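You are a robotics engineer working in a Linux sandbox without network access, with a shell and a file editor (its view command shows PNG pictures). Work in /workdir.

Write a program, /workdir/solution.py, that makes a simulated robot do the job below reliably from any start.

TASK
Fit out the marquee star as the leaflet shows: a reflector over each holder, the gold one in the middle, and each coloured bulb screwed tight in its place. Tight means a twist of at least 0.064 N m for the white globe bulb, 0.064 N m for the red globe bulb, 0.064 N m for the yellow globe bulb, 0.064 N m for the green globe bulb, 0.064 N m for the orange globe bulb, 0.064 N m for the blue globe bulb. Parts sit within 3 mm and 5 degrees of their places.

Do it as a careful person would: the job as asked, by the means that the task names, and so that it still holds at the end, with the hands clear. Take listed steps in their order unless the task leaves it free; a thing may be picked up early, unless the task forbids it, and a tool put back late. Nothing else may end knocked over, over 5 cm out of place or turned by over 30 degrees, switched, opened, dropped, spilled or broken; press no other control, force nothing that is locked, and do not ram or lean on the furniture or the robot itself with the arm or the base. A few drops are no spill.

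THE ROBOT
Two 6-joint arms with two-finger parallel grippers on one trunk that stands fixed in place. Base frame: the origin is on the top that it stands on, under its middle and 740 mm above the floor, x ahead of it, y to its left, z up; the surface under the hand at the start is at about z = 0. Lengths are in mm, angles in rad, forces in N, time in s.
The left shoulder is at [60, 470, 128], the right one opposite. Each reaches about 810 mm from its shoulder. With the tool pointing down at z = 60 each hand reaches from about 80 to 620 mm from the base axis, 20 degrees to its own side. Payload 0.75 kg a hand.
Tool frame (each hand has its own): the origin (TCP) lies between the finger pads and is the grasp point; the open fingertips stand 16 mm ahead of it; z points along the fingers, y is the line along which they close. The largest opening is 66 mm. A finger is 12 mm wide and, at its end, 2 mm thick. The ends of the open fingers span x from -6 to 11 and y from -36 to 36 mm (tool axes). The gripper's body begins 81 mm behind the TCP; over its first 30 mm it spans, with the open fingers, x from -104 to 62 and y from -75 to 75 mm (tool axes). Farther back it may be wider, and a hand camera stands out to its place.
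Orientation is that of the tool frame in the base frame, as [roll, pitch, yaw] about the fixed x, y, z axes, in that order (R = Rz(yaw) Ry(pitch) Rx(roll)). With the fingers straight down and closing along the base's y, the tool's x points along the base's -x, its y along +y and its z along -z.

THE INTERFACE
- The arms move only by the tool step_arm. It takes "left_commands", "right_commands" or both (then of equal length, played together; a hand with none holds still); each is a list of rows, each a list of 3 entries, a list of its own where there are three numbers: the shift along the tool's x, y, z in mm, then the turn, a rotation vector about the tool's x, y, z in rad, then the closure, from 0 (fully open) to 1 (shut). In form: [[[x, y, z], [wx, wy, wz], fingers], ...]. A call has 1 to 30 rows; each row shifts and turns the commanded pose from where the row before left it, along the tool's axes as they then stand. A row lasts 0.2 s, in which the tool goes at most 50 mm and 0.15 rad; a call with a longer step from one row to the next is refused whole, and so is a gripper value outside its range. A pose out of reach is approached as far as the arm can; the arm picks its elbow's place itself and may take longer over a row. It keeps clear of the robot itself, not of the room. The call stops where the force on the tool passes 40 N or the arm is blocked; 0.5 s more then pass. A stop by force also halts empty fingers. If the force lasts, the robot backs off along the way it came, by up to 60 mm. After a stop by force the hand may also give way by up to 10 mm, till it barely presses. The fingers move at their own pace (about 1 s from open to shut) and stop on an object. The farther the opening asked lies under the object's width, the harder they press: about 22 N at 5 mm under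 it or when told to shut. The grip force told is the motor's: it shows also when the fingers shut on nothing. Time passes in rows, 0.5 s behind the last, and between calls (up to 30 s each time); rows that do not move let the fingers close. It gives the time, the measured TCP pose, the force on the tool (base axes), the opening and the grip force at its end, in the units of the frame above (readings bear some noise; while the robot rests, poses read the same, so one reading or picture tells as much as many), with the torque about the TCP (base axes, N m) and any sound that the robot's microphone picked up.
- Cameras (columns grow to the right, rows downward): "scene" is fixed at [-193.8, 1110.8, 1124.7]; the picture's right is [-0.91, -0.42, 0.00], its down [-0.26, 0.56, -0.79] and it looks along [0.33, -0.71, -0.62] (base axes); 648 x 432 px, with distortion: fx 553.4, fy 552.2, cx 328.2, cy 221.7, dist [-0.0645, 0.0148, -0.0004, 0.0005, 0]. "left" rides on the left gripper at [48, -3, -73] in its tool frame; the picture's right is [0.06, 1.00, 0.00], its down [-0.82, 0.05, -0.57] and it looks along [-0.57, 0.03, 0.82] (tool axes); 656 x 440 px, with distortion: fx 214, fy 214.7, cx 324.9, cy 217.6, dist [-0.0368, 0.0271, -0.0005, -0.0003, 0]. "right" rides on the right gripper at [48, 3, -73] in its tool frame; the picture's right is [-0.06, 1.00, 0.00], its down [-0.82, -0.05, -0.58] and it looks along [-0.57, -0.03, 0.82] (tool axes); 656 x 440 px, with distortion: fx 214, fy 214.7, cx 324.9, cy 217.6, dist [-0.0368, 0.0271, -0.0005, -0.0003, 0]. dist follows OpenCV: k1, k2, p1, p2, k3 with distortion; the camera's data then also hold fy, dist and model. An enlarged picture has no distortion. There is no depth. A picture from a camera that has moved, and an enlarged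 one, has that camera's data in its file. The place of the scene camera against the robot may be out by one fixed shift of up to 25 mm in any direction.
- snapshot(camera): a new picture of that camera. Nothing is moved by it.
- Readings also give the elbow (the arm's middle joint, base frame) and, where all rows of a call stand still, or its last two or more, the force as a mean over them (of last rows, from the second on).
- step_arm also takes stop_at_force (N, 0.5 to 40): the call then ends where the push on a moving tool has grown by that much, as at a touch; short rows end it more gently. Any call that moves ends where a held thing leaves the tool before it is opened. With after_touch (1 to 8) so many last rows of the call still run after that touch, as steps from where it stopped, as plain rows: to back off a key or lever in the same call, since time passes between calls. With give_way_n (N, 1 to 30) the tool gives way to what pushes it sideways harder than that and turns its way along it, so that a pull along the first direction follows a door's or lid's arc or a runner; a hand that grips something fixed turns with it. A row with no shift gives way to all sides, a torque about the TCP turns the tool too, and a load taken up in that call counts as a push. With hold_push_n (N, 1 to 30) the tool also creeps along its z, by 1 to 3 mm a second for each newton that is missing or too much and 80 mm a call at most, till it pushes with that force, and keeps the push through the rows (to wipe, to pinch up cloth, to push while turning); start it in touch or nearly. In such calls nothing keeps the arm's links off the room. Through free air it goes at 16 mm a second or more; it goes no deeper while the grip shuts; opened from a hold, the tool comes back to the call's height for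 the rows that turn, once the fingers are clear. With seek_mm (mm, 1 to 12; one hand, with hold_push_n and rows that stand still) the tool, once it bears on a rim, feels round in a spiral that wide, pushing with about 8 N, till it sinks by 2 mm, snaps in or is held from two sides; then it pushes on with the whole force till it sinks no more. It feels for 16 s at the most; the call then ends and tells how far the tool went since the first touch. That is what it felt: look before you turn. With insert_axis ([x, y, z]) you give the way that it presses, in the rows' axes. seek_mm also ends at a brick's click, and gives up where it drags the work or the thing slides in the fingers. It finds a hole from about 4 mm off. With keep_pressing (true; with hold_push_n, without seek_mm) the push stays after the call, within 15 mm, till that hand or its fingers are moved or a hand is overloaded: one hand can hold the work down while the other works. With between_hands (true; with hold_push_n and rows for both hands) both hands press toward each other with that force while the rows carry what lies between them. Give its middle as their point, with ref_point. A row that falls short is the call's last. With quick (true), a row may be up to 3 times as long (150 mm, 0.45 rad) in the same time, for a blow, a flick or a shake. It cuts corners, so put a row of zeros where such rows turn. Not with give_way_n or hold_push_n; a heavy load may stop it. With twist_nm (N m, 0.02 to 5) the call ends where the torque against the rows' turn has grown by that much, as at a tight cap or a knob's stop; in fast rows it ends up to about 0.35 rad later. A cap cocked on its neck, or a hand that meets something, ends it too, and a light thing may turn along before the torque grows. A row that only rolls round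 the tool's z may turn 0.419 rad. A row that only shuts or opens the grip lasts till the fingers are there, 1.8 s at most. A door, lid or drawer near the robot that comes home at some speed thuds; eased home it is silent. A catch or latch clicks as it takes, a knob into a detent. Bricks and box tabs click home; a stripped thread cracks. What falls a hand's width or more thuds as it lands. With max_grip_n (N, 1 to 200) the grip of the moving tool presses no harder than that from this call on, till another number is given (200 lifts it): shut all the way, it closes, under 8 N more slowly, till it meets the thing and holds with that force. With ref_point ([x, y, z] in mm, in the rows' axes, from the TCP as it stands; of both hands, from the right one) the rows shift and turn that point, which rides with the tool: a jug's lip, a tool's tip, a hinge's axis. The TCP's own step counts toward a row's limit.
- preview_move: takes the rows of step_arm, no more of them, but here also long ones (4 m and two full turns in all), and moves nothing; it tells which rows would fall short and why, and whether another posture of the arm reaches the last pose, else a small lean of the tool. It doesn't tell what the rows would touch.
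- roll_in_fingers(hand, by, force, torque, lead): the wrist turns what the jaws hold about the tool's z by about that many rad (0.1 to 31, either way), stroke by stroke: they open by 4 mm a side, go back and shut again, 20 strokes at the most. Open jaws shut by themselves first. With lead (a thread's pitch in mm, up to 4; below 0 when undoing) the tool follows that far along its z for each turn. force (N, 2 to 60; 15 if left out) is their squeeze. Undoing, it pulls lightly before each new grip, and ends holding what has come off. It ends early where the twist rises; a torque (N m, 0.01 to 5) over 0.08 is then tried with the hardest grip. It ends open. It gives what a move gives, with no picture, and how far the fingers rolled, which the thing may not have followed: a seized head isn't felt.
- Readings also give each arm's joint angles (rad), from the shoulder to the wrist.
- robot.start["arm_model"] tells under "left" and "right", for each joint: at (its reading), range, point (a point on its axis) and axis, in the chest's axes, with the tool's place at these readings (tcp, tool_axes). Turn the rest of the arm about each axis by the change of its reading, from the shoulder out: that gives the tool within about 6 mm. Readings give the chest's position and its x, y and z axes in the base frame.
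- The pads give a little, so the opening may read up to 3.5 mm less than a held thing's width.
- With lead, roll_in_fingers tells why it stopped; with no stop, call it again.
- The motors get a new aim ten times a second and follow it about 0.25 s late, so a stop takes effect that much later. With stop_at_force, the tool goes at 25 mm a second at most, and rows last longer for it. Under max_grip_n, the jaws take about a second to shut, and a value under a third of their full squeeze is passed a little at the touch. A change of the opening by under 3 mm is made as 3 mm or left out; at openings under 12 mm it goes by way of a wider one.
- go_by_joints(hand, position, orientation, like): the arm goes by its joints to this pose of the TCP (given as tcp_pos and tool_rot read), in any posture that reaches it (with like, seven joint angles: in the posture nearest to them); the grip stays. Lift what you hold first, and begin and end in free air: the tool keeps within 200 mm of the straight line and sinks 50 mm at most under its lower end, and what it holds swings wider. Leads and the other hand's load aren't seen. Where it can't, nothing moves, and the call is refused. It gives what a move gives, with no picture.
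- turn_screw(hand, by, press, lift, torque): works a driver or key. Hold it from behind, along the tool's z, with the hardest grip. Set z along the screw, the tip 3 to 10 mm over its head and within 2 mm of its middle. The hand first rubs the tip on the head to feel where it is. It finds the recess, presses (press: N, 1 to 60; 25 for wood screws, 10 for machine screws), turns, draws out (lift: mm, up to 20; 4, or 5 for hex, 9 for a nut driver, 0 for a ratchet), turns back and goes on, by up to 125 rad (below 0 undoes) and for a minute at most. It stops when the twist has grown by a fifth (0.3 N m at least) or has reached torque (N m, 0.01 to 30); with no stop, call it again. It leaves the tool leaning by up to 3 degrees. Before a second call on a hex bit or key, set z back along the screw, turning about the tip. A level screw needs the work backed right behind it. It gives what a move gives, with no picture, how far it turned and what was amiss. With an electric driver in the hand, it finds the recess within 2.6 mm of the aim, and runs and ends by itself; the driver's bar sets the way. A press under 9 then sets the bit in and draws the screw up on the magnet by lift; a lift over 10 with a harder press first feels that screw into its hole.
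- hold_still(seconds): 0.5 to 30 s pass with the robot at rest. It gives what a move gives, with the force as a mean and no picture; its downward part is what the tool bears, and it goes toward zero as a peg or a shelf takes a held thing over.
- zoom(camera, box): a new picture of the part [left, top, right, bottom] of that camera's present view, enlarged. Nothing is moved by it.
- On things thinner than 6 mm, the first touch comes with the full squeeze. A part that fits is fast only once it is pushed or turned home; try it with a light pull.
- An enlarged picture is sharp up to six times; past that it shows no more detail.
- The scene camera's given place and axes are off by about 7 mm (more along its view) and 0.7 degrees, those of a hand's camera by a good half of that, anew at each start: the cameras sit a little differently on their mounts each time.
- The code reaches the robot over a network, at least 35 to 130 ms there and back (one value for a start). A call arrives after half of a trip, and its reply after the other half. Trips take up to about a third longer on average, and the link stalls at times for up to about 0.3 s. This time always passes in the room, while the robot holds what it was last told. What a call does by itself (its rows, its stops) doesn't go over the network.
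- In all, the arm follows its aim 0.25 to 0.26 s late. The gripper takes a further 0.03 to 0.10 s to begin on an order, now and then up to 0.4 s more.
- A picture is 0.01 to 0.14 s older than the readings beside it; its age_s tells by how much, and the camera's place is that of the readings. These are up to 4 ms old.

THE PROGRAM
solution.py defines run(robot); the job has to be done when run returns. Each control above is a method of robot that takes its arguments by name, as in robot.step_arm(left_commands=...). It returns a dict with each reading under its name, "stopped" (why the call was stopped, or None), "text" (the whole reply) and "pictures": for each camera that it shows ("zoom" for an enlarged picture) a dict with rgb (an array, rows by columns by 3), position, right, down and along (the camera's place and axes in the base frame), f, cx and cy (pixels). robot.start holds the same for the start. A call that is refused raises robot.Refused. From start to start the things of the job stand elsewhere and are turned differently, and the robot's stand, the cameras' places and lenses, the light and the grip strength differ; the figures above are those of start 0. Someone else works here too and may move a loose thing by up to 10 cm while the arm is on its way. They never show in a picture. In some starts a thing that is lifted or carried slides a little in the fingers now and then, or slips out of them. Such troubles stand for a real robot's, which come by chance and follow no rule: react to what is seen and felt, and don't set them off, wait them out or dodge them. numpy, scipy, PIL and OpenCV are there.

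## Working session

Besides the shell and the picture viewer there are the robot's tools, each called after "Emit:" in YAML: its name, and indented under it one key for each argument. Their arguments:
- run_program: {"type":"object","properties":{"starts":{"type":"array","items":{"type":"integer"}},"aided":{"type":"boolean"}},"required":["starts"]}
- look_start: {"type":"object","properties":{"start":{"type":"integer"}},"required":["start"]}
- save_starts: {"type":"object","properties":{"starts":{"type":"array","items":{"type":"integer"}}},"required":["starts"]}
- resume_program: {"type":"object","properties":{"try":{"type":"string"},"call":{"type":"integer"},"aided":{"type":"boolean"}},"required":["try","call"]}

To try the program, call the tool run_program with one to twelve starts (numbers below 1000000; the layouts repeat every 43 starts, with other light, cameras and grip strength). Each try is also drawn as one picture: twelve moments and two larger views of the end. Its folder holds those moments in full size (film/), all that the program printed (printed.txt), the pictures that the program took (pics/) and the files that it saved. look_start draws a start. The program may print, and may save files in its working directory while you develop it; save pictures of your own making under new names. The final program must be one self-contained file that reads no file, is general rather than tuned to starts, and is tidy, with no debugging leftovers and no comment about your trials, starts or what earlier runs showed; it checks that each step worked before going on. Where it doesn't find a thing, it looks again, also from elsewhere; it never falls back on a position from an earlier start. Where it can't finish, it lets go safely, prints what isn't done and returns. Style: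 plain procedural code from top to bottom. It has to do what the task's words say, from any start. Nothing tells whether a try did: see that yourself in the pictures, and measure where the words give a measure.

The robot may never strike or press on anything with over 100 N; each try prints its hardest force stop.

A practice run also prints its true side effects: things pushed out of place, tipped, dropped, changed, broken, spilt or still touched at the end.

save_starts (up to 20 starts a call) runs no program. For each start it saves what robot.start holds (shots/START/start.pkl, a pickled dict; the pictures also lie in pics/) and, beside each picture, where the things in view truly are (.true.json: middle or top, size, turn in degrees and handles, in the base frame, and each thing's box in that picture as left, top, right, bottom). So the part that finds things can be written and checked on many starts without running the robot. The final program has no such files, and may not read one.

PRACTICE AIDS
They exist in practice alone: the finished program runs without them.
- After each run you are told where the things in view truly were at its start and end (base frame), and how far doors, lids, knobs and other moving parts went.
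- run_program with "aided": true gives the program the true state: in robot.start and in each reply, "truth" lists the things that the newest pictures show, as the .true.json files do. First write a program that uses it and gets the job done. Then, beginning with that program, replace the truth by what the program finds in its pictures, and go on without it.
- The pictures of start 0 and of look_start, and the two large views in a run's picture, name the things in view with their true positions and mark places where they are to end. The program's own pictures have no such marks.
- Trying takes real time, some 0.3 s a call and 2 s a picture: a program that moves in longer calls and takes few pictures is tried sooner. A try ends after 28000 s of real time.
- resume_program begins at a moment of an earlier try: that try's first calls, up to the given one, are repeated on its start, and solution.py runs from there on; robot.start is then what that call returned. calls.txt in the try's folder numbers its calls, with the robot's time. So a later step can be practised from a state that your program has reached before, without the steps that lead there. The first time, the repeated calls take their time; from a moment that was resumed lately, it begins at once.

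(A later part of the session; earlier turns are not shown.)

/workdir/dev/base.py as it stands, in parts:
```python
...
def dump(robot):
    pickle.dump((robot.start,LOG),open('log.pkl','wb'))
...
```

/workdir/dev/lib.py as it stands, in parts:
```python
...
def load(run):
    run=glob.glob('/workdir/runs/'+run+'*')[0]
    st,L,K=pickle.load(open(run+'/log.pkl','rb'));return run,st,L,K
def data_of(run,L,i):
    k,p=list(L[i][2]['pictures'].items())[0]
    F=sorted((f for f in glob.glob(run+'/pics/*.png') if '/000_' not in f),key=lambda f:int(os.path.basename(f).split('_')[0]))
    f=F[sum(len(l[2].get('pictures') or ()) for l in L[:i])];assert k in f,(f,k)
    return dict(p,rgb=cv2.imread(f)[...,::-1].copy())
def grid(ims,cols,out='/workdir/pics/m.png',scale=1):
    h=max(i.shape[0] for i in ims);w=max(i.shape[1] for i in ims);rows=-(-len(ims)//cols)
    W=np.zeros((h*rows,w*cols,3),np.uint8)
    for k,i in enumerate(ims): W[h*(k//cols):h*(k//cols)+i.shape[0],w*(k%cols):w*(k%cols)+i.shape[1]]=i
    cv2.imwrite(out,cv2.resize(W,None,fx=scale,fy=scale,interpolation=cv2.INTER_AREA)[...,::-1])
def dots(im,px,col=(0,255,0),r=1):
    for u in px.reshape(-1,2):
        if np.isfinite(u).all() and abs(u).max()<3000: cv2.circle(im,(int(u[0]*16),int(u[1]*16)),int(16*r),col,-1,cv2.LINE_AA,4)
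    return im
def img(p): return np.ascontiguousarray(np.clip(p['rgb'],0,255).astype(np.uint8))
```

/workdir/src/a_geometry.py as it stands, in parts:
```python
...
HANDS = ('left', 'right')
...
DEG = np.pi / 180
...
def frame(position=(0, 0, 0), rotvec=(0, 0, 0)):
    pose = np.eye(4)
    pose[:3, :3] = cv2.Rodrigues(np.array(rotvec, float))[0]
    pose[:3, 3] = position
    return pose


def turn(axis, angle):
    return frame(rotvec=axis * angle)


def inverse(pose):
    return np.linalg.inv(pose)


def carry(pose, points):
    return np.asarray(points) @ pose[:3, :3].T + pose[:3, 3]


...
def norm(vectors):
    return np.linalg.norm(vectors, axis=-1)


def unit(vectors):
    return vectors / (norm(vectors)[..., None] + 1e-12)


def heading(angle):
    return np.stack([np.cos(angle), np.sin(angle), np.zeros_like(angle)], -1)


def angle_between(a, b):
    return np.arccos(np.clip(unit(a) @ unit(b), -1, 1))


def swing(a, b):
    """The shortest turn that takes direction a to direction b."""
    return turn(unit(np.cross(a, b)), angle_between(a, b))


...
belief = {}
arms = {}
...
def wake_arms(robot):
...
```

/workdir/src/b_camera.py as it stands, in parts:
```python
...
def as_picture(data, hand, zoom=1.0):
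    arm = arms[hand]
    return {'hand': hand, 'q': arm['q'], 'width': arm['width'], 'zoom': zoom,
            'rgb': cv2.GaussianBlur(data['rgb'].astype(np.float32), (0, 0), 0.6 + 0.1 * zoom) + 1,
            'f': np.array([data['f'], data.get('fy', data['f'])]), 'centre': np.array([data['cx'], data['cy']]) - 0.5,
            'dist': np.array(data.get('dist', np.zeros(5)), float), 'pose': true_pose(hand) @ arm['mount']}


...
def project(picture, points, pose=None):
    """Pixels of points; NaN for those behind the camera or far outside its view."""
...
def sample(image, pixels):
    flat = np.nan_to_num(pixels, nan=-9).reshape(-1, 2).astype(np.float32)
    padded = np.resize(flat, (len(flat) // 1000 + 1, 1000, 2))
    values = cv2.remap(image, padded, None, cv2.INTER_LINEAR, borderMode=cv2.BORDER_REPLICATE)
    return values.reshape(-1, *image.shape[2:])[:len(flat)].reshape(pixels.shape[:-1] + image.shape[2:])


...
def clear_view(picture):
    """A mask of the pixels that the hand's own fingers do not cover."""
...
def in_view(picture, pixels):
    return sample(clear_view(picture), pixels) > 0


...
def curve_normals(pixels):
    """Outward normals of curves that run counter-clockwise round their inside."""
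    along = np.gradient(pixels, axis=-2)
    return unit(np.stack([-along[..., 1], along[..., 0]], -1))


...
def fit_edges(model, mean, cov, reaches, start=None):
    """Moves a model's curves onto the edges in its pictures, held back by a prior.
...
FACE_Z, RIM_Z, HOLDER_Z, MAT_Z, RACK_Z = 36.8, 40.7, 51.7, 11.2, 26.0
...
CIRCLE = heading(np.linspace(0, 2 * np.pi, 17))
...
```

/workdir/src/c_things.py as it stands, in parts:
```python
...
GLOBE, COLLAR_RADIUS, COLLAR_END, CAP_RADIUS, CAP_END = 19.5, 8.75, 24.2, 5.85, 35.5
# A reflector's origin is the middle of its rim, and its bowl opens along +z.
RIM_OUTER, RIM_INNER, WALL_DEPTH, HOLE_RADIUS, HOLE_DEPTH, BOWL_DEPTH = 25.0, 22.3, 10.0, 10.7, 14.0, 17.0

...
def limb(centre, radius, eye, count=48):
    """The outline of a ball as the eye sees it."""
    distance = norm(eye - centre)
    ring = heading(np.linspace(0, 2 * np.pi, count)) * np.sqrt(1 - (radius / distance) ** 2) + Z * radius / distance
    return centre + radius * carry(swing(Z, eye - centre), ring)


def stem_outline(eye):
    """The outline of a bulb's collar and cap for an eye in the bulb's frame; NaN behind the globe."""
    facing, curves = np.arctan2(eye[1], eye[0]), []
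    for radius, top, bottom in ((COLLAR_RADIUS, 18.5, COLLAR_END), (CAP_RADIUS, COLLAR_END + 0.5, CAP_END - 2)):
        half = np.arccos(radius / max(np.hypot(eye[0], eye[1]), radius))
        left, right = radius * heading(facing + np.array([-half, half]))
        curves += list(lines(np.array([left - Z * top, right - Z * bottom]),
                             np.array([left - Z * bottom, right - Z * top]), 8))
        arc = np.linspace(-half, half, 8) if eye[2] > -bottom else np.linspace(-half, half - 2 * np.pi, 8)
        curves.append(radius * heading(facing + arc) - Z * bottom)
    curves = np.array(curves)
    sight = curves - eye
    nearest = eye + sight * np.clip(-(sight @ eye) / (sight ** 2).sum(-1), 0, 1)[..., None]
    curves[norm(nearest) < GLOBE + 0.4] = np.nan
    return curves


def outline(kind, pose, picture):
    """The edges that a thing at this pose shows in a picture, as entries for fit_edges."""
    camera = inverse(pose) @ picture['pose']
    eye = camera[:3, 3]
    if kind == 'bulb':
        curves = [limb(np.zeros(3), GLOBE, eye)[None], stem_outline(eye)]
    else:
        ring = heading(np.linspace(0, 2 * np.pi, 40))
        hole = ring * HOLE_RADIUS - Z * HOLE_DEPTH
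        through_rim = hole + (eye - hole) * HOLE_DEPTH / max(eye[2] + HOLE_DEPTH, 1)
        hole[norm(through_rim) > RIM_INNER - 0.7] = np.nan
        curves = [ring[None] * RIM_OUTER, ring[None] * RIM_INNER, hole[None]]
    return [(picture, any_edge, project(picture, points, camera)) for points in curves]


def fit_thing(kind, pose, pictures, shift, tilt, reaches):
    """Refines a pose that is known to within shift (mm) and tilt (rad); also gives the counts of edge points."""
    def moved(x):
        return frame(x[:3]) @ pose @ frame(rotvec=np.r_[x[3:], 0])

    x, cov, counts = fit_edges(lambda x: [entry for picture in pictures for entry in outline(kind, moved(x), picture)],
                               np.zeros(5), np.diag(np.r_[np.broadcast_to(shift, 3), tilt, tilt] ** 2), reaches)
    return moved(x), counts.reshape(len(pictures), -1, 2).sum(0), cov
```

Emit:
run_program:
  starts: [0,5,6,14,23]
  aided: true

```text
start 0: the program ran to its end; ended at 128 s after 97 calls; force stops 0; side effects: none; picture: runs/012_start0/film.png
truly, at the start (base frame, mm): gold reflector middle [542.0, 235.0, 16.0], turned 14.0 degrees; silver reflector middle [469.0, 273.0, 20.0], turned -90.0 degrees; silver reflector middle [279.0, 168.0, 20.0], turned -90.0 degrees; silver reflector middle [374.0, 168.0, 20.0], turned -90.0 degrees; silver reflector middle [469.0, 168.0, 20.0], turned -90.0 degrees; silver reflector middle [204.0, 256.0, 15.0], turned -70.0 degrees; white globe bulb middle [361.0, -440.0, 20.0], turned 12.0 degrees; red globe bulb middle [339.0, -231.0, 33.0], turned 86.0 degrees; yellow globe bulb middle [500.0, -414.0, 31.0], turned -106.0 degrees; green globe bulb middle [469.0, -262.0, 42.0], turned -90.0 degrees; orange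 globe bulb middle [529.0, -345.0, 31.0], turned 88.0 degrees; blue globe bulb middle [220.0, -433.0, 20.0], turned 79.0 degrees; marquee star middle [376.0, -47.0, 32.0], turned -90.0 degrees; black project board middle [374.0, -47.0, 13.0], turned -90.0 degrees; marquee star leaflet middle [647.0, -63.0, 133.0], turned -89.0 degrees; blue t-shirt middle [353.0, 485.0, 46.0], its own corners (two of the hem, then the upper outer ends) [[310.0, 386.0, 2.0], [328.0, 418.0, 1.0], [392.0, 388.0, 30.0], [378.0, 389.0, 4.0]], the middle of its top edge [374.0, 543.0, 79.0], 12% lying open
truly, at the end (base frame, mm): gold reflector middle [542.0, 235.0, 16.0], turned 14.0 degrees; silver reflector middle [469.0, 273.0, 20.0], turned -90.0 degrees; silver reflector middle [279.0, 168.0, 20.0], turned -90.0 degrees; silver reflector middle [374.0, 168.0, 20.0], turned -90.0 degrees; silver reflector middle [469.0, 168.0, 20.0], turned -90.0 degrees; silver reflector middle [204.0, 256.0, 15.0], turned -70.0 degrees; white globe bulb middle [361.0, -440.0, 20.0], turned 12.0 degrees; red globe bulb middle [339.0, -231.0, 33.0], turned 86.0 degrees; yellow globe bulb middle [500.0, -414.0, 31.0], turned -106.0 degrees; green globe bulb middle [469.0, -262.0, 42.0], turned -90.0 degrees; orange globe bulb middle [529.0, -345.0, 31.0], turned 88.0 degrees; blue globe bulb middle [220.0, -433.0, 20.0], turned 79.0 degrees; blue t-shirt middle [353.0, 485.0, 46.0], its own corners (two of the hem, then the upper outer ends) [[310.0, 386.0, 2.0], [328.0, 418.0, 1.0], [392.0, 388.0, 30.0], [378.0, 389.0, 4.0]], the middle of its top edge [374.0, 543.0, 79.0], 12% lying open; black project board middle [374.0, -47.0, 13.0], turned -90.0 degrees; marquee star middle [376.0, -47.0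, 32.0], turned -90.0 degrees

start 5: the program ran to its end; ended at 127 s after 97 calls; force stops 0; side effects: none; picture: runs/012_start5/film.png
truly, at the start (base frame, mm): gold reflector middle [374.0, 273.0, 20.0], turned -90.0 degrees; silver reflector middle [540.0, 308.0, 17.0], turned -84.0 degrees; silver reflector middle [216.0, 268.0, 20.0], turned -1.0 degrees; silver reflector middle [374.0, 168.0, 20.0], turned -90.0 degrees; silver reflector middle [469.0, 168.0, 20.0], turned -90.0 degrees; silver reflector middle [279.0, 273.0, 20.0], turned -90.0 degrees; white globe bulb middle [438.0, -442.0, 20.0], turned 126.0 degrees; red globe bulb middle [360.0, -201.0, 35.0], turned 102.0 degrees; yellow globe bulb middle [512.0, -300.0, 31.0], turned -179.0 degrees; green globe bulb middle [469.0, -262.0, 42.0], turned -90.0 degrees; orange globe bulb middle [279.0, -262.0, 42.0], turned -90.0 degrees; blue globe bulb middle [277.0, -464.0, 20.0], turned -111.0 degrees; marquee star middle [376.0, -47.0, 32.0], turned -90.0 degrees; black project board middle [374.0, -47.0, 13.0], turned -90.0 degrees; marquee star leaflet middle [644.0, -47.0, 133.0], turned -90.0 degrees; blue t-shirt middle [353.0, 485.0, 46.0], its own corners (two of the hem, then the upper outer ends) [[310.0, 386.0, 2.0], [328.0, 418.0, 1.0], [392.0, 388.0, 30.0], [378.0, 389.0, 4.0]], the middle of its top edge [374.0, 543.0, 79.0], 12% lying open
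truly, at the end (base frame, mm): gold reflector middle [374.0, 273.0, 20.0], turned -90.0 degrees; silver reflector middle [540.0, 308.0, 17.0], turned -84.0 degrees; silver reflector middle [216.0, 268.0, 20.0], turned -1.0 degrees; silver reflector middle [374.0, 168.0, 20.0], turned -90.0 degrees; silver reflector middle [469.0, 168.0, 20.0], turned -90.0 degrees; silver reflector middle [279.0, 273.0, 20.0], turned -90.0 degrees; white globe bulb middle [438.0, -442.0, 20.0], turned 126.0 degrees; red globe bulb middle [360.0, -201.0, 35.0], turned 102.0 degrees; yellow globe bulb middle [512.0, -300.0, 31.0], turned -179.0 degrees; green globe bulb middle [469.0, -262.0, 42.0], turned -90.0 degrees; orange globe bulb middle [279.0, -262.0, 42.0], turned -90.0 degrees; blue globe bulb middle [277.0, -464.0, 20.0], turned -111.0 degrees; blue t-shirt middle [353.0, 485.0, 46.0], its own corners (two of the hem, then the upper outer ends) [[310.0, 386.0, 2.0], [328.0, 418.0, 1.0], [392.0, 388.0, 30.0], [378.0, 389.0, 4.0]], the middle of its top edge [374.0, 543.0, 79.0], 12% lying open; black project board middle [374.0, -47.0, 13.0], turned -90.0 degrees; marquee star middle [376.0, -47.0, 32.0], turned -90.0 degrees

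start 6: the program ran to its end; ended at 126 s after 97 calls; force stops 0; side effects: none; picture: runs/012_start6/film.png
truly, at the start (base frame, mm): gold reflector middle [324.0, 273.0, 20.0], turned -90.0 degrees; silver reflector middle [419.0, 273.0, 20.0], turned -90.0 degrees; silver reflector middle [229.0, 168.0, 20.0], turned -90.0 degrees; silver reflector middle [324.0, 168.0, 20.0], turned -90.0 degrees; silver reflector middle [419.0, 168.0, 20.0], turned -90.0 degrees; silver reflector middle [155.0, 303.0, 15.0], turned 40.0 degrees; white globe bulb middle [255.0, -451.0, 19.0], turned 20.0 degrees; red globe bulb middle [324.0, -262.0, 42.0], turned -90.0 degrees; yellow globe bulb middle [456.0, -401.0, 30.0], turned 116.0 degrees; green globe bulb middle [482.0, -155.0, 31.0], turned -132.0 degrees; orange globe bulb middle [235.0, -190.0, 35.0], turned -8.0 degrees; blue globe bulb middle [207.0, -461.0, 20.0], turned 140.0 degrees; marquee star middle [326.0, -47.0, 32.0], turned -90.0 degrees; black project board middle [324.0, -47.0, 13.0], turned -90.0 degrees; marquee star leaflet middle [594.0, -47.0, 133.0], turned -90.0 degrees; blue t-shirt middle [302.0, 485.0, 46.0], its own corners (two of the hem, then the upper outer ends) [[260.0, 386.0, 2.0], [278.0, 418.0, 2.0], [342.0, 388.0, 30.0], [328.0, 389.0, 4.0]], the middle of its top edge [324.0, 543.0, 79.0], 12% lying open
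truly, at the end (base frame, mm): gold reflector middle [324.0, 273.0, 20.0], turned -90.0 degrees; silver reflector middle [419.0, 273.0, 20.0], turned -90.0 degrees; silver reflector middle [229.0, 168.0, 20.0], turned -90.0 degrees; silver reflector middle [324.0, 168.0, 20.0], turned -90.0 degrees; silver reflector middle [419.0, 168.0, 20.0], turned -90.0 degrees; silver reflector middle [155.0, 303.0, 15.0], turned 40.0 degrees; white globe bulb middle [255.0, -451.0, 19.0], turned 20.0 degrees; red globe bulb middle [324.0, -262.0, 42.0], turned -90.0 degrees; yellow globe bulb middle [456.0, -401.0, 30.0], turned 116.0 degrees; green globe bulb middle [482.0, -155.0, 31.0], turned -132.0 degrees; orange globe bulb middle [235.0, -190.0, 35.0], turned -8.0 degrees; blue globe bulb middle [207.0, -461.0, 20.0], turned 140.0 degrees; blue t-shirt middle [302.0, 485.0, 46.0], its own corners (two of the hem, then the upper outer ends) [[260.0, 386.0, 2.0], [278.0, 418.0, 2.0], [342.0, 388.0, 30.0], [328.0, 389.0, 4.0]], the middle of its top edge [324.0, 543.0, 79.0], 12% lying open; black project board middle [324.0, -47.0, 13.0], turned -90.0 degrees; marquee star middle [326.0, -47.0, 32.0], turned -90.0 degrees

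start 14: the program ran to its end; ended at 93 s after 73 calls; force stops 0; side effects: none; picture: runs/012_start14/film.png
truly, at the start (base frame, mm): gold reflector middle [203.0, 304.0, 15.0], turned -46.0 degrees; silver reflector middle [542.0, 254.0, 16.0], turned -104.0 degrees; silver reflector middle [290.0, 147.0, 20.0], turned -80.0 degrees; silver reflector middle [379.0, 155.0, 20.0], turned -6.0 degrees; silver reflector middle [469.0, 168.0, 20.0], turned -90.0 degrees; silver reflector middle [279.0, 273.0, 20.0], turned -90.0 degrees; white globe bulb middle [374.0, -367.0, 42.0], turned -90.0 degrees; red globe bulb middle [374.0, -262.0, 42.0], turned -90.0 degrees; yellow globe bulb middle [527.0, -402.0, 31.0], turned -113.0 degrees; green globe bulb middle [534.0, -212.0, 31.0], turned 57.0 degrees; orange globe bulb middle [279.0, -262.0, 42.0], turned -90.0 degrees; blue globe bulb middle [365.0, -462.0, 20.0], turned -28.0 degrees; marquee star middle [376.0, -47.0, 32.0], turned -90.0 degrees; black project board middle [374.0, -47.0, 13.0], turned -90.0 degrees; marquee star leaflet middle [648.0, -65.0, 133.0], turned -90.0 degrees; blue t-shirt middle [353.0, 485.0, 46.0], its own corners (two of the hem, then the upper outer ends) [[310.0, 386.0, 2.0], [328.0, 418.0, 1.0], [392.0, 388.0, 30.0], [378.0, 389.0, 4.0]], the middle of its top edge [374.0, 543.0, 79.0], 12% lying open
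truly, at the end (base frame, mm): gold reflector middle [203.0, 304.0, 15.0], turned -46.0 degrees; silver reflector middle [542.0, 254.0, 16.0], turned -104.0 degrees; silver reflector middle [290.0, 147.0, 20.0], turned -80.0 degrees; silver reflector middle [379.0, 155.0, 20.0], turned -6.0 degrees; silver reflector middle [469.0, 168.0, 20.0], turned -90.0 degrees; silver reflector middle [279.0, 273.0, 20.0], turned -90.0 degrees; white globe bulb middle [374.0, -367.0, 42.0], turned -90.0 degrees; red globe bulb middle [374.0, -262.0, 42.0], turned -90.0 degrees; yellow globe bulb middle [527.0, -402.0, 31.0], turned -113.0 degrees; green globe bulb middle [534.0, -212.0, 31.0], turned 57.0 degrees; orange globe bulb middle [279.0, -262.0, 42.0], turned -90.0 degrees; blue globe bulb middle [365.0, -462.0, 20.0], turned -28.0 degrees; blue t-shirt middle [353.0, 485.0, 46.0], its own corners (two of the hem, then the upper outer ends) [[310.0, 386.0, 2.0], [328.0, 418.0, 1.0], [392.0, 388.0, 30.0], [378.0, 389.0, 4.0]], the middle of its top edge [374.0, 543.0, 79.0], 12% lying open; black project board middle [374.0, -47.0, 13.0], turned -90.0 degrees; marquee star middle [376.0, -47.0, 32.0], turned -90.0 degrees

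start 23: the program ran to its end; ended at 132 s after 97 calls; force stops 0; side effects: none; picture: runs/012_start23/film.png
truly, at the start (base frame, mm): gold reflector middle [374.0, 273.0, 20.0], turned -90.0 degrees; silver reflector middle [469.0, 273.0, 20.0], turned -90.0 degrees; silver reflector middle [290.0, 149.0, 20.0], turned -73.0 degrees; silver reflector middle [374.0, 168.0, 20.0], turned -90.0 degrees; silver reflector middle [469.0, 168.0, 20.0], turned -90.0 degrees; silver reflector middle [279.0, 273.0, 20.0], turned -90.0 degrees; white globe bulb middle [436.0, -541.0, 17.0], turned 127.0 degrees; red globe bulb middle [374.0, -262.0, 42.0], turned -90.0 degrees; yellow globe bulb middle [575.0, -348.0, 16.0], turned 16.0 degrees; green globe bulb middle [456.0, -190.0, 35.0], turned 7.0 degrees; orange globe bulb middle [514.0, -299.0, 30.0], turned 162.0 degrees; blue globe bulb middle [282.0, -437.0, 20.0], turned 83.0 degrees; marquee star middle [376.0, -47.0, 32.0], turned -90.0 degrees; black project board middle [374.0, -47.0, 13.0], turned -90.0 degrees; marquee star leaflet middle [648.0, -8.0, 133.0], turned -91.0 degrees
truly, at the end (base frame, mm): gold reflector middle [374.0, 273.0, 20.0], turned -90.0 degrees; silver reflector middle [469.0, 273.0, 20.0], turned -90.0 degrees; silver reflector middle [290.0, 149.0, 20.0], turned -73.0 degrees; silver reflector middle [374.0, 168.0, 20.0], turned -90.0 degrees; silver reflector middle [469.0, 168.0, 20.0], turned -90.0 degrees; silver reflector middle [279.0, 273.0, 20.0], turned -90.0 degrees; white globe bulb middle [436.0, -541.0, 17.0], turned 127.0 degrees; red globe bulb middle [374.0, -262.0, 42.0], turned -90.0 degrees; yellow globe bulb middle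 [575.0, -348.0, 16.0], turned 16.0 degrees; green globe bulb middle [456.0, -190.0, 35.0], turned 7.0 degrees; orange globe bulb middle [514.0, -299.0, 30.0], turned 162.0 degrees; blue globe bulb middle [282.0, -437.0, 20.0], turned 83.0 degrees; blue t-shirt middle [353.0, 484.0, 46.0], its own corners (two of the hem, then the upper outer ends) [[311.0, 386.0, 2.0], [329.0, 418.0, 1.0], [392.0, 387.0, 30.0], [379.0, 388.0, 4.0]], the middle of its top edge [374.0, 543.0, 79.0], 12% lying open; black project board middle [374.0, -47.0, 13.0], turned -90.0 degrees; marquee star middle [376.0, -47.0, 32.0], turned -90.0 degrees
```

```bash
cd /workdir; grep -h -E "star|mount|world|noview|Trace" runs/012_*/out.txt | tr '\n' ' ' | cut -c1-900; cat >> dev/lib.py <<'E'
class Fake:
    def __init__(s,st): s.start=st
    def go_by_joints(s,**k): return s.start
def restore(run,L,k):
    """k = keep record from kp -> pictures"""
    for h in HANDS: arms[h]['mount']=k[3][h]
    belief['mean']=k[4].copy();P=[]
    for m in k[2]:
        p=as_picture(data_of(run,L,m['call']),m['hand'],m['zoom']);p.update(m);P.append(p)
    return P
def show(p,kind=None,pose=None,crop=None):
    im=img(p)
    if pose is not None:
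        for _,_,px in outline(kind,pose,p): dots(im,px)
    return im
E
cat > t14.py <<'E'
exec(open('dev/lib.py').read())
ims=[]
for rn,idx in (('012_start0',(0,1,5)),('012_start5',(1,2,3))):
    run,st,L,K=load(rn);wake_arms(Fake(st))
    T=[k for k in K if k[1]=='thing' and k[6]=='reflector']
    for i in idx:
        P=restore(run,L,T[i]);ims+=[img(P[1])[:,80:580],img(P[3])[:,80:580]]
grid(ims,4,scale=.75)
E
python3 t14.py
```

```text
[13 12] mount True [13 12] star True [23 23] mount True [23 23] world [345.18 -46.22  -0.   366.91 -45.62  -0.  ] [13 12] mount True [13 12] star False [23 22] mount True [23 22] world [351.75 -49.78  -0.     0.     0.     0.  ] [29 31] noview silver [29 31] noview silver [29 31] noview silver [29 31] noview silver [29 31] noview silver [29 31] noview silver [29 31] noview silver [29 31] noview silver [13 13] mount True [13 13] star True [23 24] mount True [23 24] world [351.22 -48.91  -0.   372.86 -48.67  -0.  ] [13 12] mount True [13 12] star True [23 23] mount True [23 23] world [351.49 -42.92   0.01 373.15 -42.33   0.01] [13 12] mount True [13 12] star True [23 23] mount True [23 23] world [305.43 -50.23  -0.01 326.99 -50.2   -0.01] 
```

View /workdir/pics/m.png

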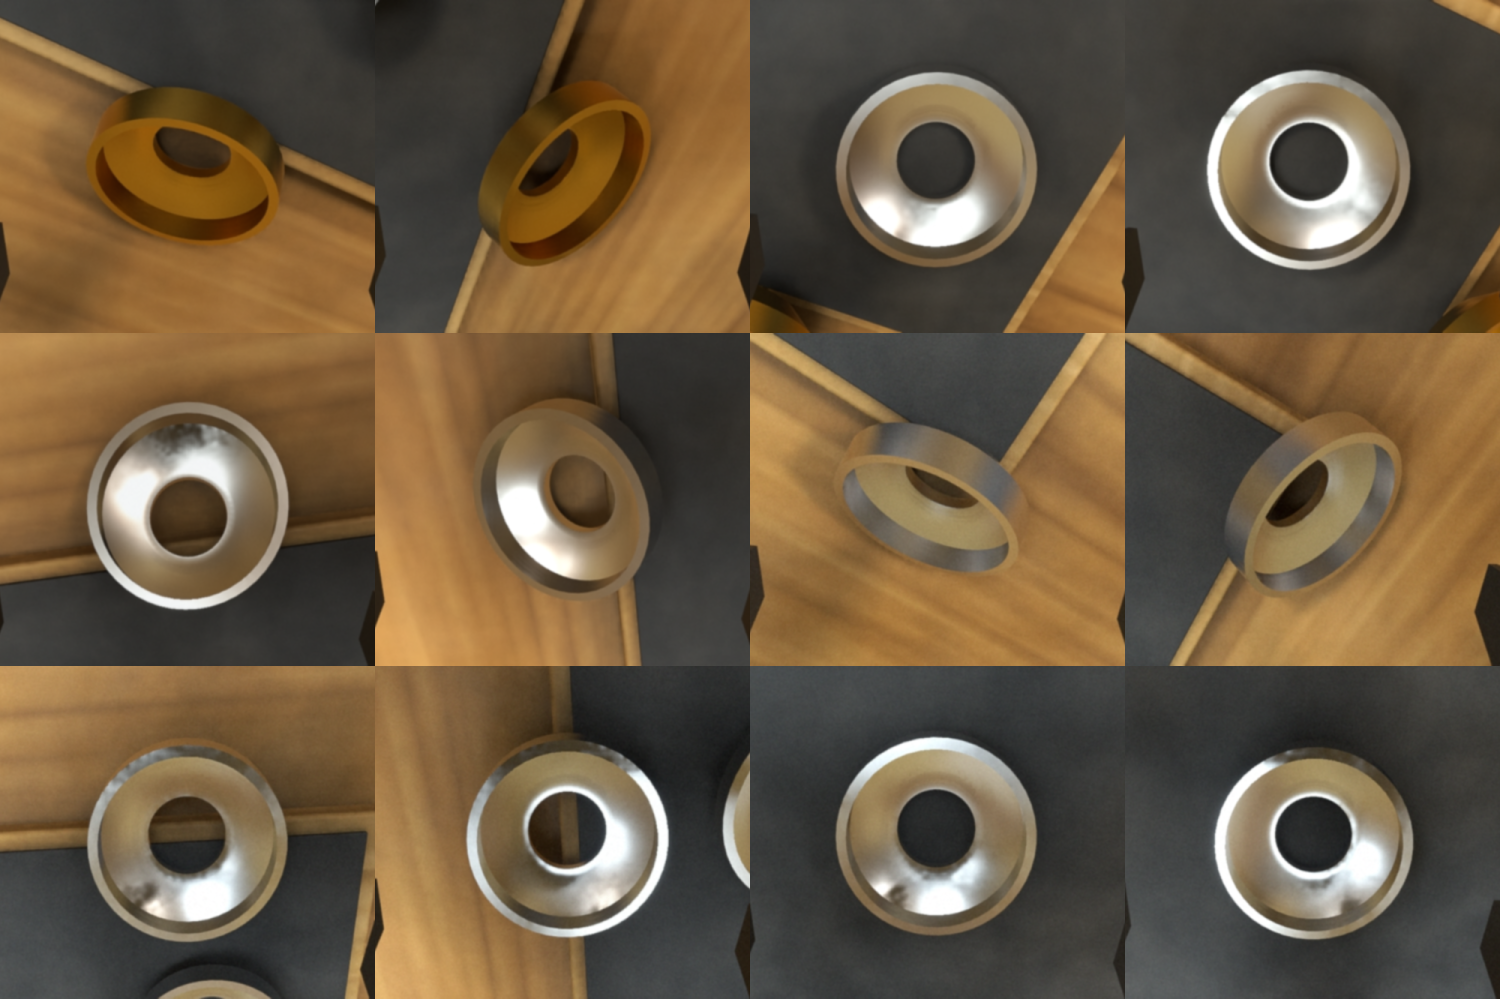

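```bash
cd /workdir; python3 - <<'E'
s=open('src/c_things.py').read()
a=s.index('def outline(');b=s.index('def fit_thing(')
s=s[:a]+'''def bowl_outline(eye):
    """The circles that a reflector shows to an eye in its frame; NaN where its own wall hides them."""
    ring = heading(np.arctan2(eye[1], eye[0]) + np.linspace(0, 2 * np.pi, 36))
    curves = np.array([ring * radius - Z * depth for radius, depth in BOWL_CIRCLES])
    at_rim = norm(curves + (eye - curves) * (-curves[..., 2:] / np.maximum(eye[2] - curves[..., 2:], 1)))
    curves[2:4][at_rim[2:4] > RIM_INNER - 0.7] = np.nan
    curves[4][at_rim[4] < RIM_OUTER + 0.7] = np.nan
    return curves


def outline(kind, pose, picture):
    """The edges that a thing at this pose shows in a picture, as entries for fit_edges."""
    camera = inverse(pose) @ picture['pose']
    eye = camera[:3, 3]
    curves = [limb(np.zeros(3), GLOBE, eye)[None], stem_outline(eye)] if kind == 'bulb' else [bowl_outline(eye)]
    return [(picture, any_edge, project(picture, points, camera)) for points in curves]


'''+s[b:]
s=s.replace("RIM_OUTER, RIM_INNER, WALL_DEPTH, HOLE_RADIUS, HOLE_DEPTH, BOWL_DEPTH = 25.0, 22.3, 10.0, 10.7, 14.0, 17.0",
"""RIM_OUTER, RIM_INNER, BOWL_DEPTH = 25.0, 22.3, 17.0
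# Radius and depth of the rim's two edges, the foot of the inner wall, the hole and the foot of the outer wall.
BOWL_CIRCLES = [(RIM_OUTER, 0), (RIM_INNER, 0), (RIM_INNER, 7.0), (10.3, 14.0), (RIM_OUTER, 10.0)]""")
s+='''

def grain(image, seen, blur):
    """Which way the edges of an image run, as doubled angles, weak and strong edges counting nearly alike."""
    dx, dy = cv2.Sobel(image, -1, 1, 0) / 8, cv2.Sobel(image, -1, 0, 1) / 8
    doubled = np.dstack([(dx * dx - dy * dy).sum(2), 2 * (dx * dy).sum(2)])
    weight = seen / ((dx * dx + dy * dy).sum(2) + 25)
    return cv2.GaussianBlur(np.float32(doubled * weight[..., None]), (0, 0), blur)


def evidence(picture, pixels, blur):
    """How well curves (..., curve, point, 2) run along the edges of a picture."""
    if ('grain', blur) not in picture:
        picture['grain', blur] = grain(picture['rgb'], clear_view(picture), blur * picture['zoom'])
    x, y = np.moveaxis(curve_normals(pixels), -1, 0)
    local = sample(picture['grain', blur], pixels)
    return np.nansum(local[..., 0] * (x * x - y * y) + local[..., 1] * 2 * x * y, (-1, -2))


def search_reflector(pictures, near, span=14):
    """The pose of a reflector that lies flat or leans near a point, and the share of its edges that were found."""
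    spots = np.mgrid[-span:span + 1:2, -span:span + 1:2, :1].reshape(3, -1).T
    lies = [(height + BOWL_DEPTH, 0, 0) for height in (0, MAT_Z)]
    lies += [(height, tilt * DEG, way * DEG) for height, tilt in ((22.5, 25), (23, 32), (23, 41), (33, 27))
             for way in range(0, 360, 24)]
    rated = []
    for height, tilt, way in lies:
        pose = frame([near[0], near[1], height], heading(way) * tilt)
        score = 0
        for picture in pictures:
            curves = carry(pose, bowl_outline(carry(inverse(pose), picture['pose'][:3, 3]))[:, ::2])
            score = score + evidence(picture, project(picture, curves + spots[:, None, None]), 1.3)
        rated.append((score.max(), frame(spots[score.argmax()]) @ pose))
    rated.sort(key=lambda entry: -entry[0])
    fits = [fit_thing('reflector', pose, pictures, 3, 0.15, (2.5, 1.5, 1, 1)) for _, pose in rated[:5]]
    pose, counts, _ = max(fits, key=lambda fit: fit[1][0, 0])
    return pose, counts[0, 0] / max(counts[0, 1], 60)
'''
open('src/c_things.py','w').write(s)
E
cat > t14.py <<'E'
exec(open('dev/lib.py').read())
import time
from scipy.optimize import least_squares
ims=[];F=[]
for rn in ('012_start0','012_start5','012_start6','012_start23'):
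    run,st,L,K=load(rn);wake_arms(Fake(st))
    for k in K:
        if k[1]=='thing' and k[6]=='reflector':
            P=restore(run,L,k);t=time.time();pose,sh=search_reflector([P[1],P[3]],k[7]+[5,-6,0]);dt=time.time()-t
            print(rn[4:],k[5],k[8],'tilt %.1f'%(angle_between(pose[:3,2],Z)/DEG),carry(pose,-Z*8.5)-k[7],'%.2f %.1fs'%(sh,dt));F.append((P,pose))
            if k[8]>5 or k[5]=='gold': ims.append(show(P[1],'reflector',pose)[40:400,140:520])
grid(ims[:8],4)
for it in range(3):
  S=[]
  for P,pose in F[:18:2]+F[1:2]+F[5:8]:
    pp=[P[1],P[3]];B0=[tuple(b) for b in BOWL_CIRCLES]
    def model(x):
        BOWL_CIRCLES[:]=[(25,0),(B0[1][0]+x[5],0),(B0[2][0]+x[6],B0[2][1]+x[7]),(B0[3][0]+x[8],B0[3][1]+x[9]),(25,B0[4][1]+x[10])]
        m=frame(x[:3])@pose@frame(rotvec=np.r_[x[3:5],0]);o=[e for p in pp for e in outline('reflector',m,p)];BOWL_CIRCLES[:]=B0;return o
    x,c,n=fit_edges(model,np.zeros(11),np.diag([2,2,2,.1,.1,.5,.5,2,.7,2,2])**2,(2.5,1.5,1,1));S.append(np.r_[x[5:],n[:,0].sum()/n[:,1].sum()])
  m=np.median(S,0);print(m,np.std(S,0));BOWL_CIRCLES[:]=[(25,0),(B0[1][0]+m[0],0),(B0[2][0]+m[1],B0[2][1]+m[2]),(B0[3][0]+m[3],B0[3][1]+m[4]),(25,B0[4][1]+m[5])]
print(np.array(BOWL_CIRCLES))
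E
python3 t14.py
```

```text
start0 gold 34 tilt 32.9 [ 0.08 -0.49  0.74] 0.31 0.5s
start0 silver 0 tilt 0.2 [-0.9 -0.1  0.9] 0.55 0.5s
start0 silver 0 tilt 0.4 [1.48 0.61 0.75] 0.80 0.4s
start0 silver 0 tilt 0.7 [0.4  0.02 0.65] 0.68 0.4s
start0 silver 0 tilt 0.3 [-0.15 -0.08  0.76] 0.63 0.4s
start0 silver 29 tilt 30.2 [ 2.63 -0.19  1.45] 0.70 0.5s
start5 gold 0 tilt 1.3 [-0.55 -0.38  0.46] 0.64 0.5s
start5 silver 43 tilt 41.3 [-0.58 -1.07  0.24] 0.34 0.5s
start5 silver 0 tilt 0.3 [ 1.39 -0.39  1.14] 0.67 0.5s
start5 silver 0 tilt 0.2 [ 0.56 -1.63 -0.12] 0.50 0.5s
start5 silver 0 tilt 0.7 [ 0.57 -0.52 -1.34] 0.38 0.5s
start5 silver 0 tilt 0.2 [ 1.16 -0.86  0.49] 0.73 0.5s
start6 gold 0 tilt 0.4 [-0.45 -0.6   0.65] 0.78 0.5s
start6 silver 0 tilt 0.3 [-1.25 -0.25  0.51] 0.55 0.5s
start6 silver 0 tilt 0.3 [ 0.84 -0.5   0.3 ] 0.75 0.5s
start6 silver 0 tilt 0.5 [ 0.25 -0.65  0.69] 0.66 0.5s
start6 silver 0 tilt 0.9 [-0.49 -0.41  0.92] 0.62 0.5s
start6 silver 30 tilt 30.0 [ 0.71 -0.76  1.17] 0.63 0.5s
start23 gold 0 tilt 0.9 [-0.58 -0.45  0.29] 0.67 0.5s
start23 silver 0 tilt 0.6 [-0.63 -0.37  0.01] 0.72 0.5s
start23 silver 0 tilt 2.7 [ 1.74 -0.17 -1.38] 0.52 0.5s
start23 silver 0 tilt 1.2 [ 0.64 -0.2   0.87] 0.58 0.5s
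start23 silver 0 tilt 0.1 [ 0.11 -0.24  0.06] 0.52 0.5s
start23 silver 0 tilt 0.1 [ 1.48 -0.5   0.61] 0.78 0.5s
[ 0.16  0.08  0.17  0.19 -1.02 -0.57  0.76] [0.07 0.14 0.41 0.04 0.26 0.55 0.14]
[ 0.04  0.04  0.04 -0.   -0.04 -0.41  0.73] [0.06 0.09 0.18 0.06 0.27 0.54 0.14]
[-0.03  0.06  0.05 -0.    0.05 -0.37  0.73] [0.06 0.11 0.3  0.07 0.3  0.38 0.15]
[[25.    0.  ]
 [22.47  0.  ]
 [22.48  7.26]
 [10.49 12.98]
 [25.    8.65]]
```

View /workdir/pics/m.png

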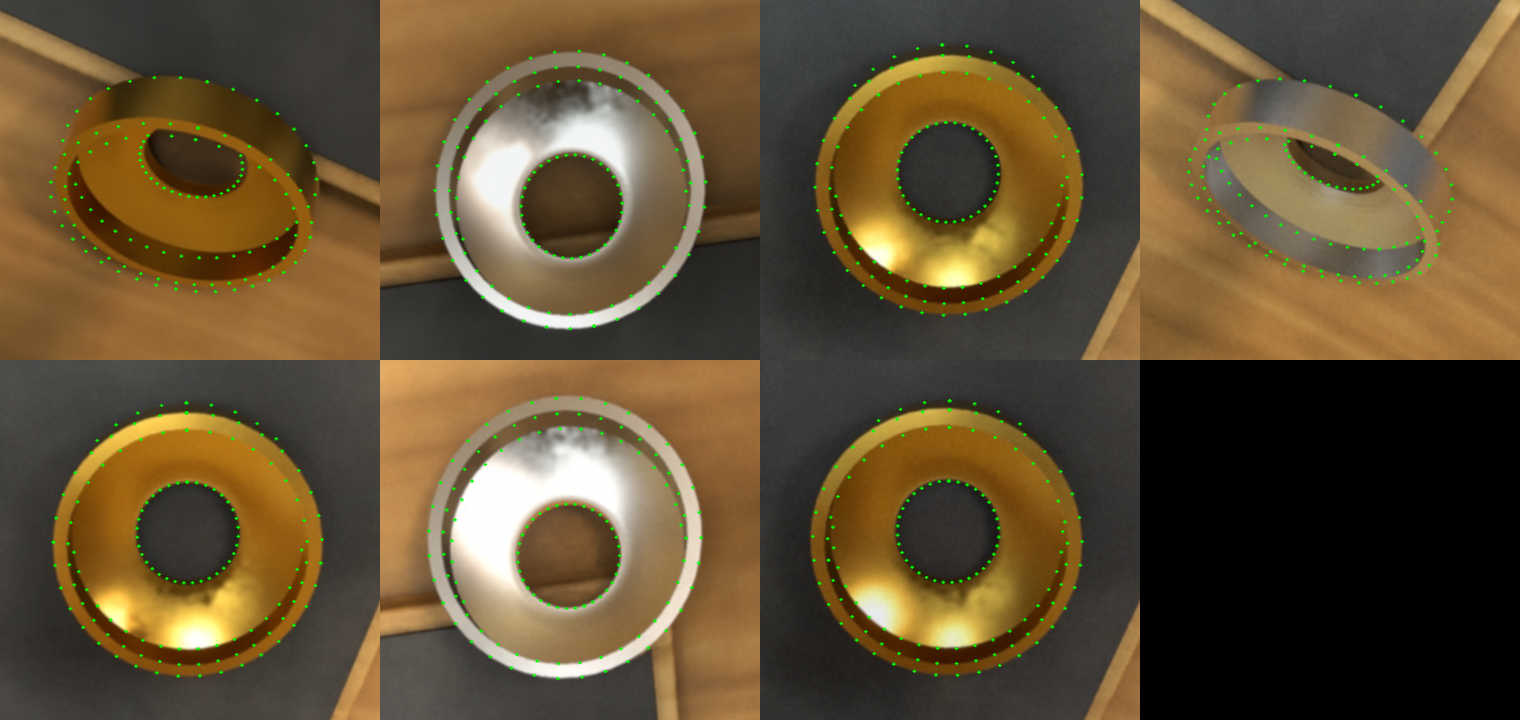

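```bash
cd /workdir; python3 - <<'E'
s=open('src/c_things.py').read()
s=s.replace("25.0, 22.3, 17.0","25.0, 22.5, 17.0").replace("(RIM_INNER, 7.0), (10.3, 14.0), (RIM_OUTER, 10.0)","(RIM_INNER, 7.25), (10.5, 13.0), (RIM_OUTER, 9.3)")
a=s.index('def fit_thing(');b=s.index('def grain(')
s=s[:a]+'''def fit_thing(kind, pose, pictures, shift, tilt, reaches):
    """Refines a pose that is known to within shift (mm) and tilt (rad); also gives the counts of edge points.

    The pose is that in the last picture; in each of the others it may be a little shifted."""
    def moved(x):
        return frame(x[:3]) @ pose @ frame(rotvec=np.r_[x[3:5], 0])

    def model(x):
        shifts = np.r_[x[5:], 0, 0, 0].reshape(-1, 3)
        return [entry for picture, by in zip(pictures, shifts) for entry in outline(kind, frame(by) @ moved(x), picture)]

    spread = np.r_[np.broadcast_to(shift, 3), tilt, tilt, np.full(3 * len(pictures) - 3, 2.0)]
    x, _, counts = fit_edges(model, np.zeros(len(spread)), np.diag(spread ** 2), reaches)
    return moved(x), counts.reshape(len(pictures), -1, 2).sum(0)


'''+s[b:]
s=s.replace("(2.5, 1.5, 1, 1)) for _, pose in rated[:5]]\n    pose, counts, _ =","(4, 2.5, 1.5, 1, 1)) for _, pose in rated[:5]]\n    pose, counts =")
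s+='''

# Per bulb colour: the range of hue (degrees) and of saturation.
TINTS = {'white': (-180, 180, 0.0, 0.36), 'red': (-20, 11, 0.65, 1), 'orange': (13, 30, 0.79, 1),
         'yellow': (35, 65, 0.74, 1), 'green': (85, 175, 0.4, 1), 'blue': (-165, -110, 0.6, 1)}


def has_tint(rgb, colour):
    hsv = cv2.cvtColor(np.float32(rgb).reshape(-1, 1, 3), cv2.COLOR_RGB2HSV).reshape(rgb.shape)
    hue = (hsv[..., 0] + 180) % 360 - 180
    low, high, least, most = TINTS[colour]
    return ((hue > low) & (hue < high) & (hsv[..., 1] >= least) & (hsv[..., 1] <= most)
            & (hsv[..., 2] > (105 if colour == 'white' else 45)))


def globe_likeness(picture, colour, centres):
    """For each centre: the share of a globe's disc with that colour, less the share of a ring round it."""
    if colour not in picture:
        picture[colour] = np.float32(has_tint(picture['rgb'], colour))
    sight = unit(centres - picture['pose'][:3, 3])
    across = unit(np.cross(sight, picture['pose'][:3, 1]))
    rim = CIRCLE[:-1, :1] * across[:, None] + CIRCLE[:-1, 1:2] * np.cross(sight, across)[:, None]
    shares = []
    for points in (np.concatenate([rim[:, ::4] * 0.35, rim * 0.8], 1), rim * 1.25):
        pixels = project(picture, centres[:, None] + GLOBE * points)
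        seen = in_view(picture, pixels)
        shares.append(((sample(picture[colour], pixels) * seen).sum(1) / np.maximum(seen.sum(1), 1), seen.mean(1)))
    return np.where(shares[0][1] > 0.6, shares[0][0] - shares[1][0], np.nan)


def search_globe(picture, colour, near, span=30):
    """The centre of a globe of that colour near a point, and how like a globe it is."""
    centre = np.array([near[0], near[1], 30.0])
    for reach, step, heights in ((span, 4, (GLOBE, GLOBE + MAT_Z, 40, STANDING_Z)), (4, 1, None)):
        spots = np.mgrid[-reach:reach + 1:step, -reach:reach + 1:step, :1].reshape(3, -1).T + centre * [1, 1, 0]
        centres = np.vstack([spots + Z * height for height in heights or [centre[2]]])
        likeness = np.nan_to_num(globe_likeness(picture, colour, centres))
        centre = centres[likeness > likeness.max() - 0.03].mean(0) if heights is None else centres[likeness.argmax()]
    return centre, likeness.max()


def fit_globe(picture, centre, shift):
    x, _, counts = fit_edges(lambda x: [(picture, any_edge, project(picture, limb(x, GLOBE, picture['pose'][:3, 3])[None]))],
                             centre, np.eye(3) * shift ** 2, (5, 3, 1.5, 1))
    return x, counts[0, 0] / max(counts[0, 1], 24)


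def search_axis(pictures, centres, colour, axes):
    """The pose of a bulb, with an axis near one of these, whose globe each picture shows at its centre."""
    stem = np.array([[side * radius, 0, -depth] for radius, depth in ((5.5, 21), (3, 27), (3, 31)) for side in (-1, 0, 1)])
    rated = []
    for axis in axes:
        score = 0
        for picture, centre in zip(pictures, centres):
            pose = frame(centre) @ swing(Z, axis)
            eye = carry(inverse(pose), picture['pose'][:3, 3])
            score += evidence(picture, project(picture, carry(pose, stem_outline(eye))), 1.0)
            points = carry(turn(Z, np.arctan2(eye[1], eye[0]) + np.pi / 2), stem)
            pixels = project(picture, carry(pose, points))
            seen = in_view(picture, pixels) & ~behind_globe(points, eye)
            rgb = sample(picture['rgb'], pixels)
            score += 2 * (seen[:3] * (has_tint(rgb[:3], colour) - 0.7)).sum()
            score -= 1.5 * (seen[3:] * has_tint(rgb[3:], colour)).sum() * (colour != 'white')
        rated.append((score, axis))
    rated.sort(key=lambda entry: -entry[0])
    fits = [fit_thing('bulb', frame(centres[-1]) @ swing(Z, axis), pictures, 1, 0.12, (3, 2, 1.2, 1)) for _, axis in rated[:4]]
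    return max(fits, key=lambda fit: fit[1][1, 0] - 0.2 * fit[1][1, 1])


def axes_between(least, most, spacing=8 * DEG):
    """Directions whose tilt from upright lies between two angles."""
    return [heading(way) * np.sin(tilt) + Z * np.cos(tilt) for tilt in np.arange(least, most + 0.01, spacing)
            for way in np.linspace(0, 2 * np.pi, int(2 * np.pi * np.sin(tilt) / spacing) + 1, endpoint=False)]
'''
s=s.replace('''    curves = np.array(curves)
    sight = curves - eye
    nearest = eye + sight * np.clip(-(sight @ eye) / (sight ** 2).sum(-1), 0, 1)[..., None]
    curves[norm(nearest) < GLOBE + 0.4] = np.nan
''','''    curves = np.array(curves)
    curves[behind_globe(curves, eye)] = np.nan
''')
s=s.replace('''def stem_outline(''','''def behind_globe(points, eye):
    sight = points - eye
    return norm(eye + sight * np.clip(-(sight @ eye) / (sight ** 2).sum(-1), 0, 1)[..., None]) < GLOBE + 0.4


def stem_outline(''')
s=s.replace("# A reflector's origin","STANDING_Z = RACK_Z + COLLAR_END - 0.5\n# A reflector's origin")
open('src/c_things.py','w').write(s)
E
cat > t15.py <<'E'
exec(open('dev/lib.py').read())
import time
ims=[];F=[]
for rn in ('012_start0','012_start5','012_start6','012_start23'):
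    run,st,L,K=load(rn);wake_arms(Fake(st))
    for k in K:
        if k[1]=='thing' and k[6]=='bulb':
            P=restore(run,L,k);t=time.time();C=[];o=[]
            for a,b in (P[:2],P[2:]):
                c,l=search_globe(a,k[5],k[7]);c,sh=fit_globe(b,c,6);C.append(c);o+=[l,sh]
            pose,n=search_axis([P[1],P[3]],C,k[5],axes_between(0,150*DEG));dt=time.time()-t
            print(rn[9:],k[5][:3],k[8],'tilt %.0f'%(angle_between(pose[:3,2],Z)/DEG),(carry(pose,-Z*8)-k[7]).round(1),(C[0]-C[1]).round(1),'z %.1f'%pose[2,3],np.array(o),n.ravel(),'%.1fs'%dt);F.append((P,pose))
            if k[8]>5: ims.append(show(P[1],'bulb',pose)[30:410,140:520])
grid(ims[:20],5,scale=.8)
pickle.dump([([{k:v for k,v in p.items() if isinstance(k,str)} for p in P[1::2]],pose) for P,pose in F],open('/tmp/bulbs.pkl','wb'))
E
python3 t15.py | sed 's/  */ /g'
```

```text
0 whi 90 tilt 91 [-1.4 1.9 1.4] [-0.1 0.1 1.3] z 21.3 [0.97 0.96 1. 0.94] [89 96 48 92] 0.9s
0 red 100 tilt 101 [-1.1 1.4 3.1] [ 0.7 -1.2 -0.5] z 34.6 [0.93 0.9 0.96 0.88] [85 96 47 96] 0.9s
0 yel 90 tilt 93 [-1.2 1.8 2.2] [-1.3 -4.5 10.5] z 32.7 [0.99 0.48 1. 0.96] [89 96 40 96] 0.9s
0 gre 0 tilt 27 [ 3.6 -4.7 -13.6] [-1.3 11.5 -6.2] z 35.6 [1. 0.52 1. 0.31] [27 96 5 16] 0.9s
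0 ora 90 tilt 94 [-1.5 0.3 2.9] [ 0.1 -1. 0.7] z 33.3 [0.99 1. 1. 0.9 ] [90 96 44 96] 0.9s
0 blu 90 tilt 93 [-2.1 3.8 9.3] [ 1.2 -3.1 -7.3] z 28.9 [0.4 0.71 0.51 0.38] [26 96 32 96] 0.8s
5 whi 90 tilt 92 [-0.6 1. 2.4] [-1.2 -1. 2. ] z 22.1 [1. 1. 1. 0.85] [69 96 51 96] 0.9s
5 red 129 tilt 129 [0.1 0. 3.4] [-2.5 -4.4 13.2] z 33.4 [0.9 0.21 0.9 0.85] [83 96 57 96] 0.9s
5 yel 90 tilt 92 [-0.3 0.6 2.1] [ 0.1 -1.2 0.4] z 32.8 [1. 0.85 1. 0.96] [87 96 47 96] 0.9s
5 gre 0 tilt 24 [ 3.6 -0.8 -11.6] [-6.5 9.1 -1.5] z 37.7 [0.99 0.33 1. 0.5 ] [34 96 3 10] 0.9s
5 ora 0 tilt 53 [-5.9 3. 6. ] [ 1. 0.9 -8.3] z 52.8 [1. 0.52 0.95 0.85] [89 96 8 62] 0.9s
5 blu 90 tilt 107 [-1.4 0.4 1.1] [ 0.7 -3.1 12.7] z 18.8 [0.39 0.27 0.53 0.21] [23 96 34 96] 0.9s
6 whi 90 tilt 88 [-0.2 1.9 2.3] [ 0.4 3.7 -0. ] z 21.5 [0.92 0.35 1. 0.85] [88 96 56 96] 1.0s
6 red 0 tilt 52 [ 5.4 -3.2 3.4] [-0.2 0.3 -4.3] z 50.3 [0.86 0.6 1. 0.67] [76 96 11 38] 0.9s
6 yel 90 tilt 91 [-0.8 1.5 2.4] [-0.2 -1.8 0.9] z 32.3 [1. 0.79 1. 0.88] [81 96 41 96] 0.9s
6 gre 101 tilt 86 [ 9.1 2.7 -10.2] [-8.8 5. -3. ] z 21.3 [0.96 0.23 0.96 0.42] [26 96 46 96] 0.9s
6 ora 129 tilt 134 [ 0.3 1.5 -4. ] [-0.3 -1.8 8.2] z 25.4 [0.85 0.9 0.95 0.6 ] [47 96 59 96] 0.9s
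6 blu 90 tilt 89 [-1.2 1.6 1.6] [ 1. -0.5 0. ] z 21.8 [0.49 0.81 0.64 0.92] [83 96 42 96] 0.8s
23 whi 64 tilt 62 [-0.6 2. 2. ] [-0. 0.9 -1.3] z 22.7 [0.99 0.46 1. 0.98] [93 96 49 90] 0.9s
23 red 0 tilt 53 [ 6.5 -2.7 3. ] [-0.9 -0.9 3.3] z 49.8 [0.94 0.9 1. 0.71] [77 96 9 34] 0.9s
23 yel 64 tilt 81 [-2.2 1.5 6.7] [-0.2 -0.8 -0.9] z 24.0 [1. 1. 1. 1.] [96 96 13 58] 0.8s
23 gre 129 tilt 128 [ 3.3 -2.3 -8. ] [-3.7 5.9 1.6] z 22.1 [0.85 0.46 1. 0.44] [24 96 31 96] 0.9s
23 ora 90 tilt 90 [-0.5 1.2 3.1] [ 0.1 -0.5 -1.3] z 33.1 [0.93 0.83 0.99 0.92] [77 96 46 96] 0.9s
23 blu 90 tilt 47 [-11.8 5.8 -6.1] [ 6.9 -7.1 -1.7] z 19.4 [0.41 0.21 0.54 0.27] [18 96 14 54] 0.9s
```

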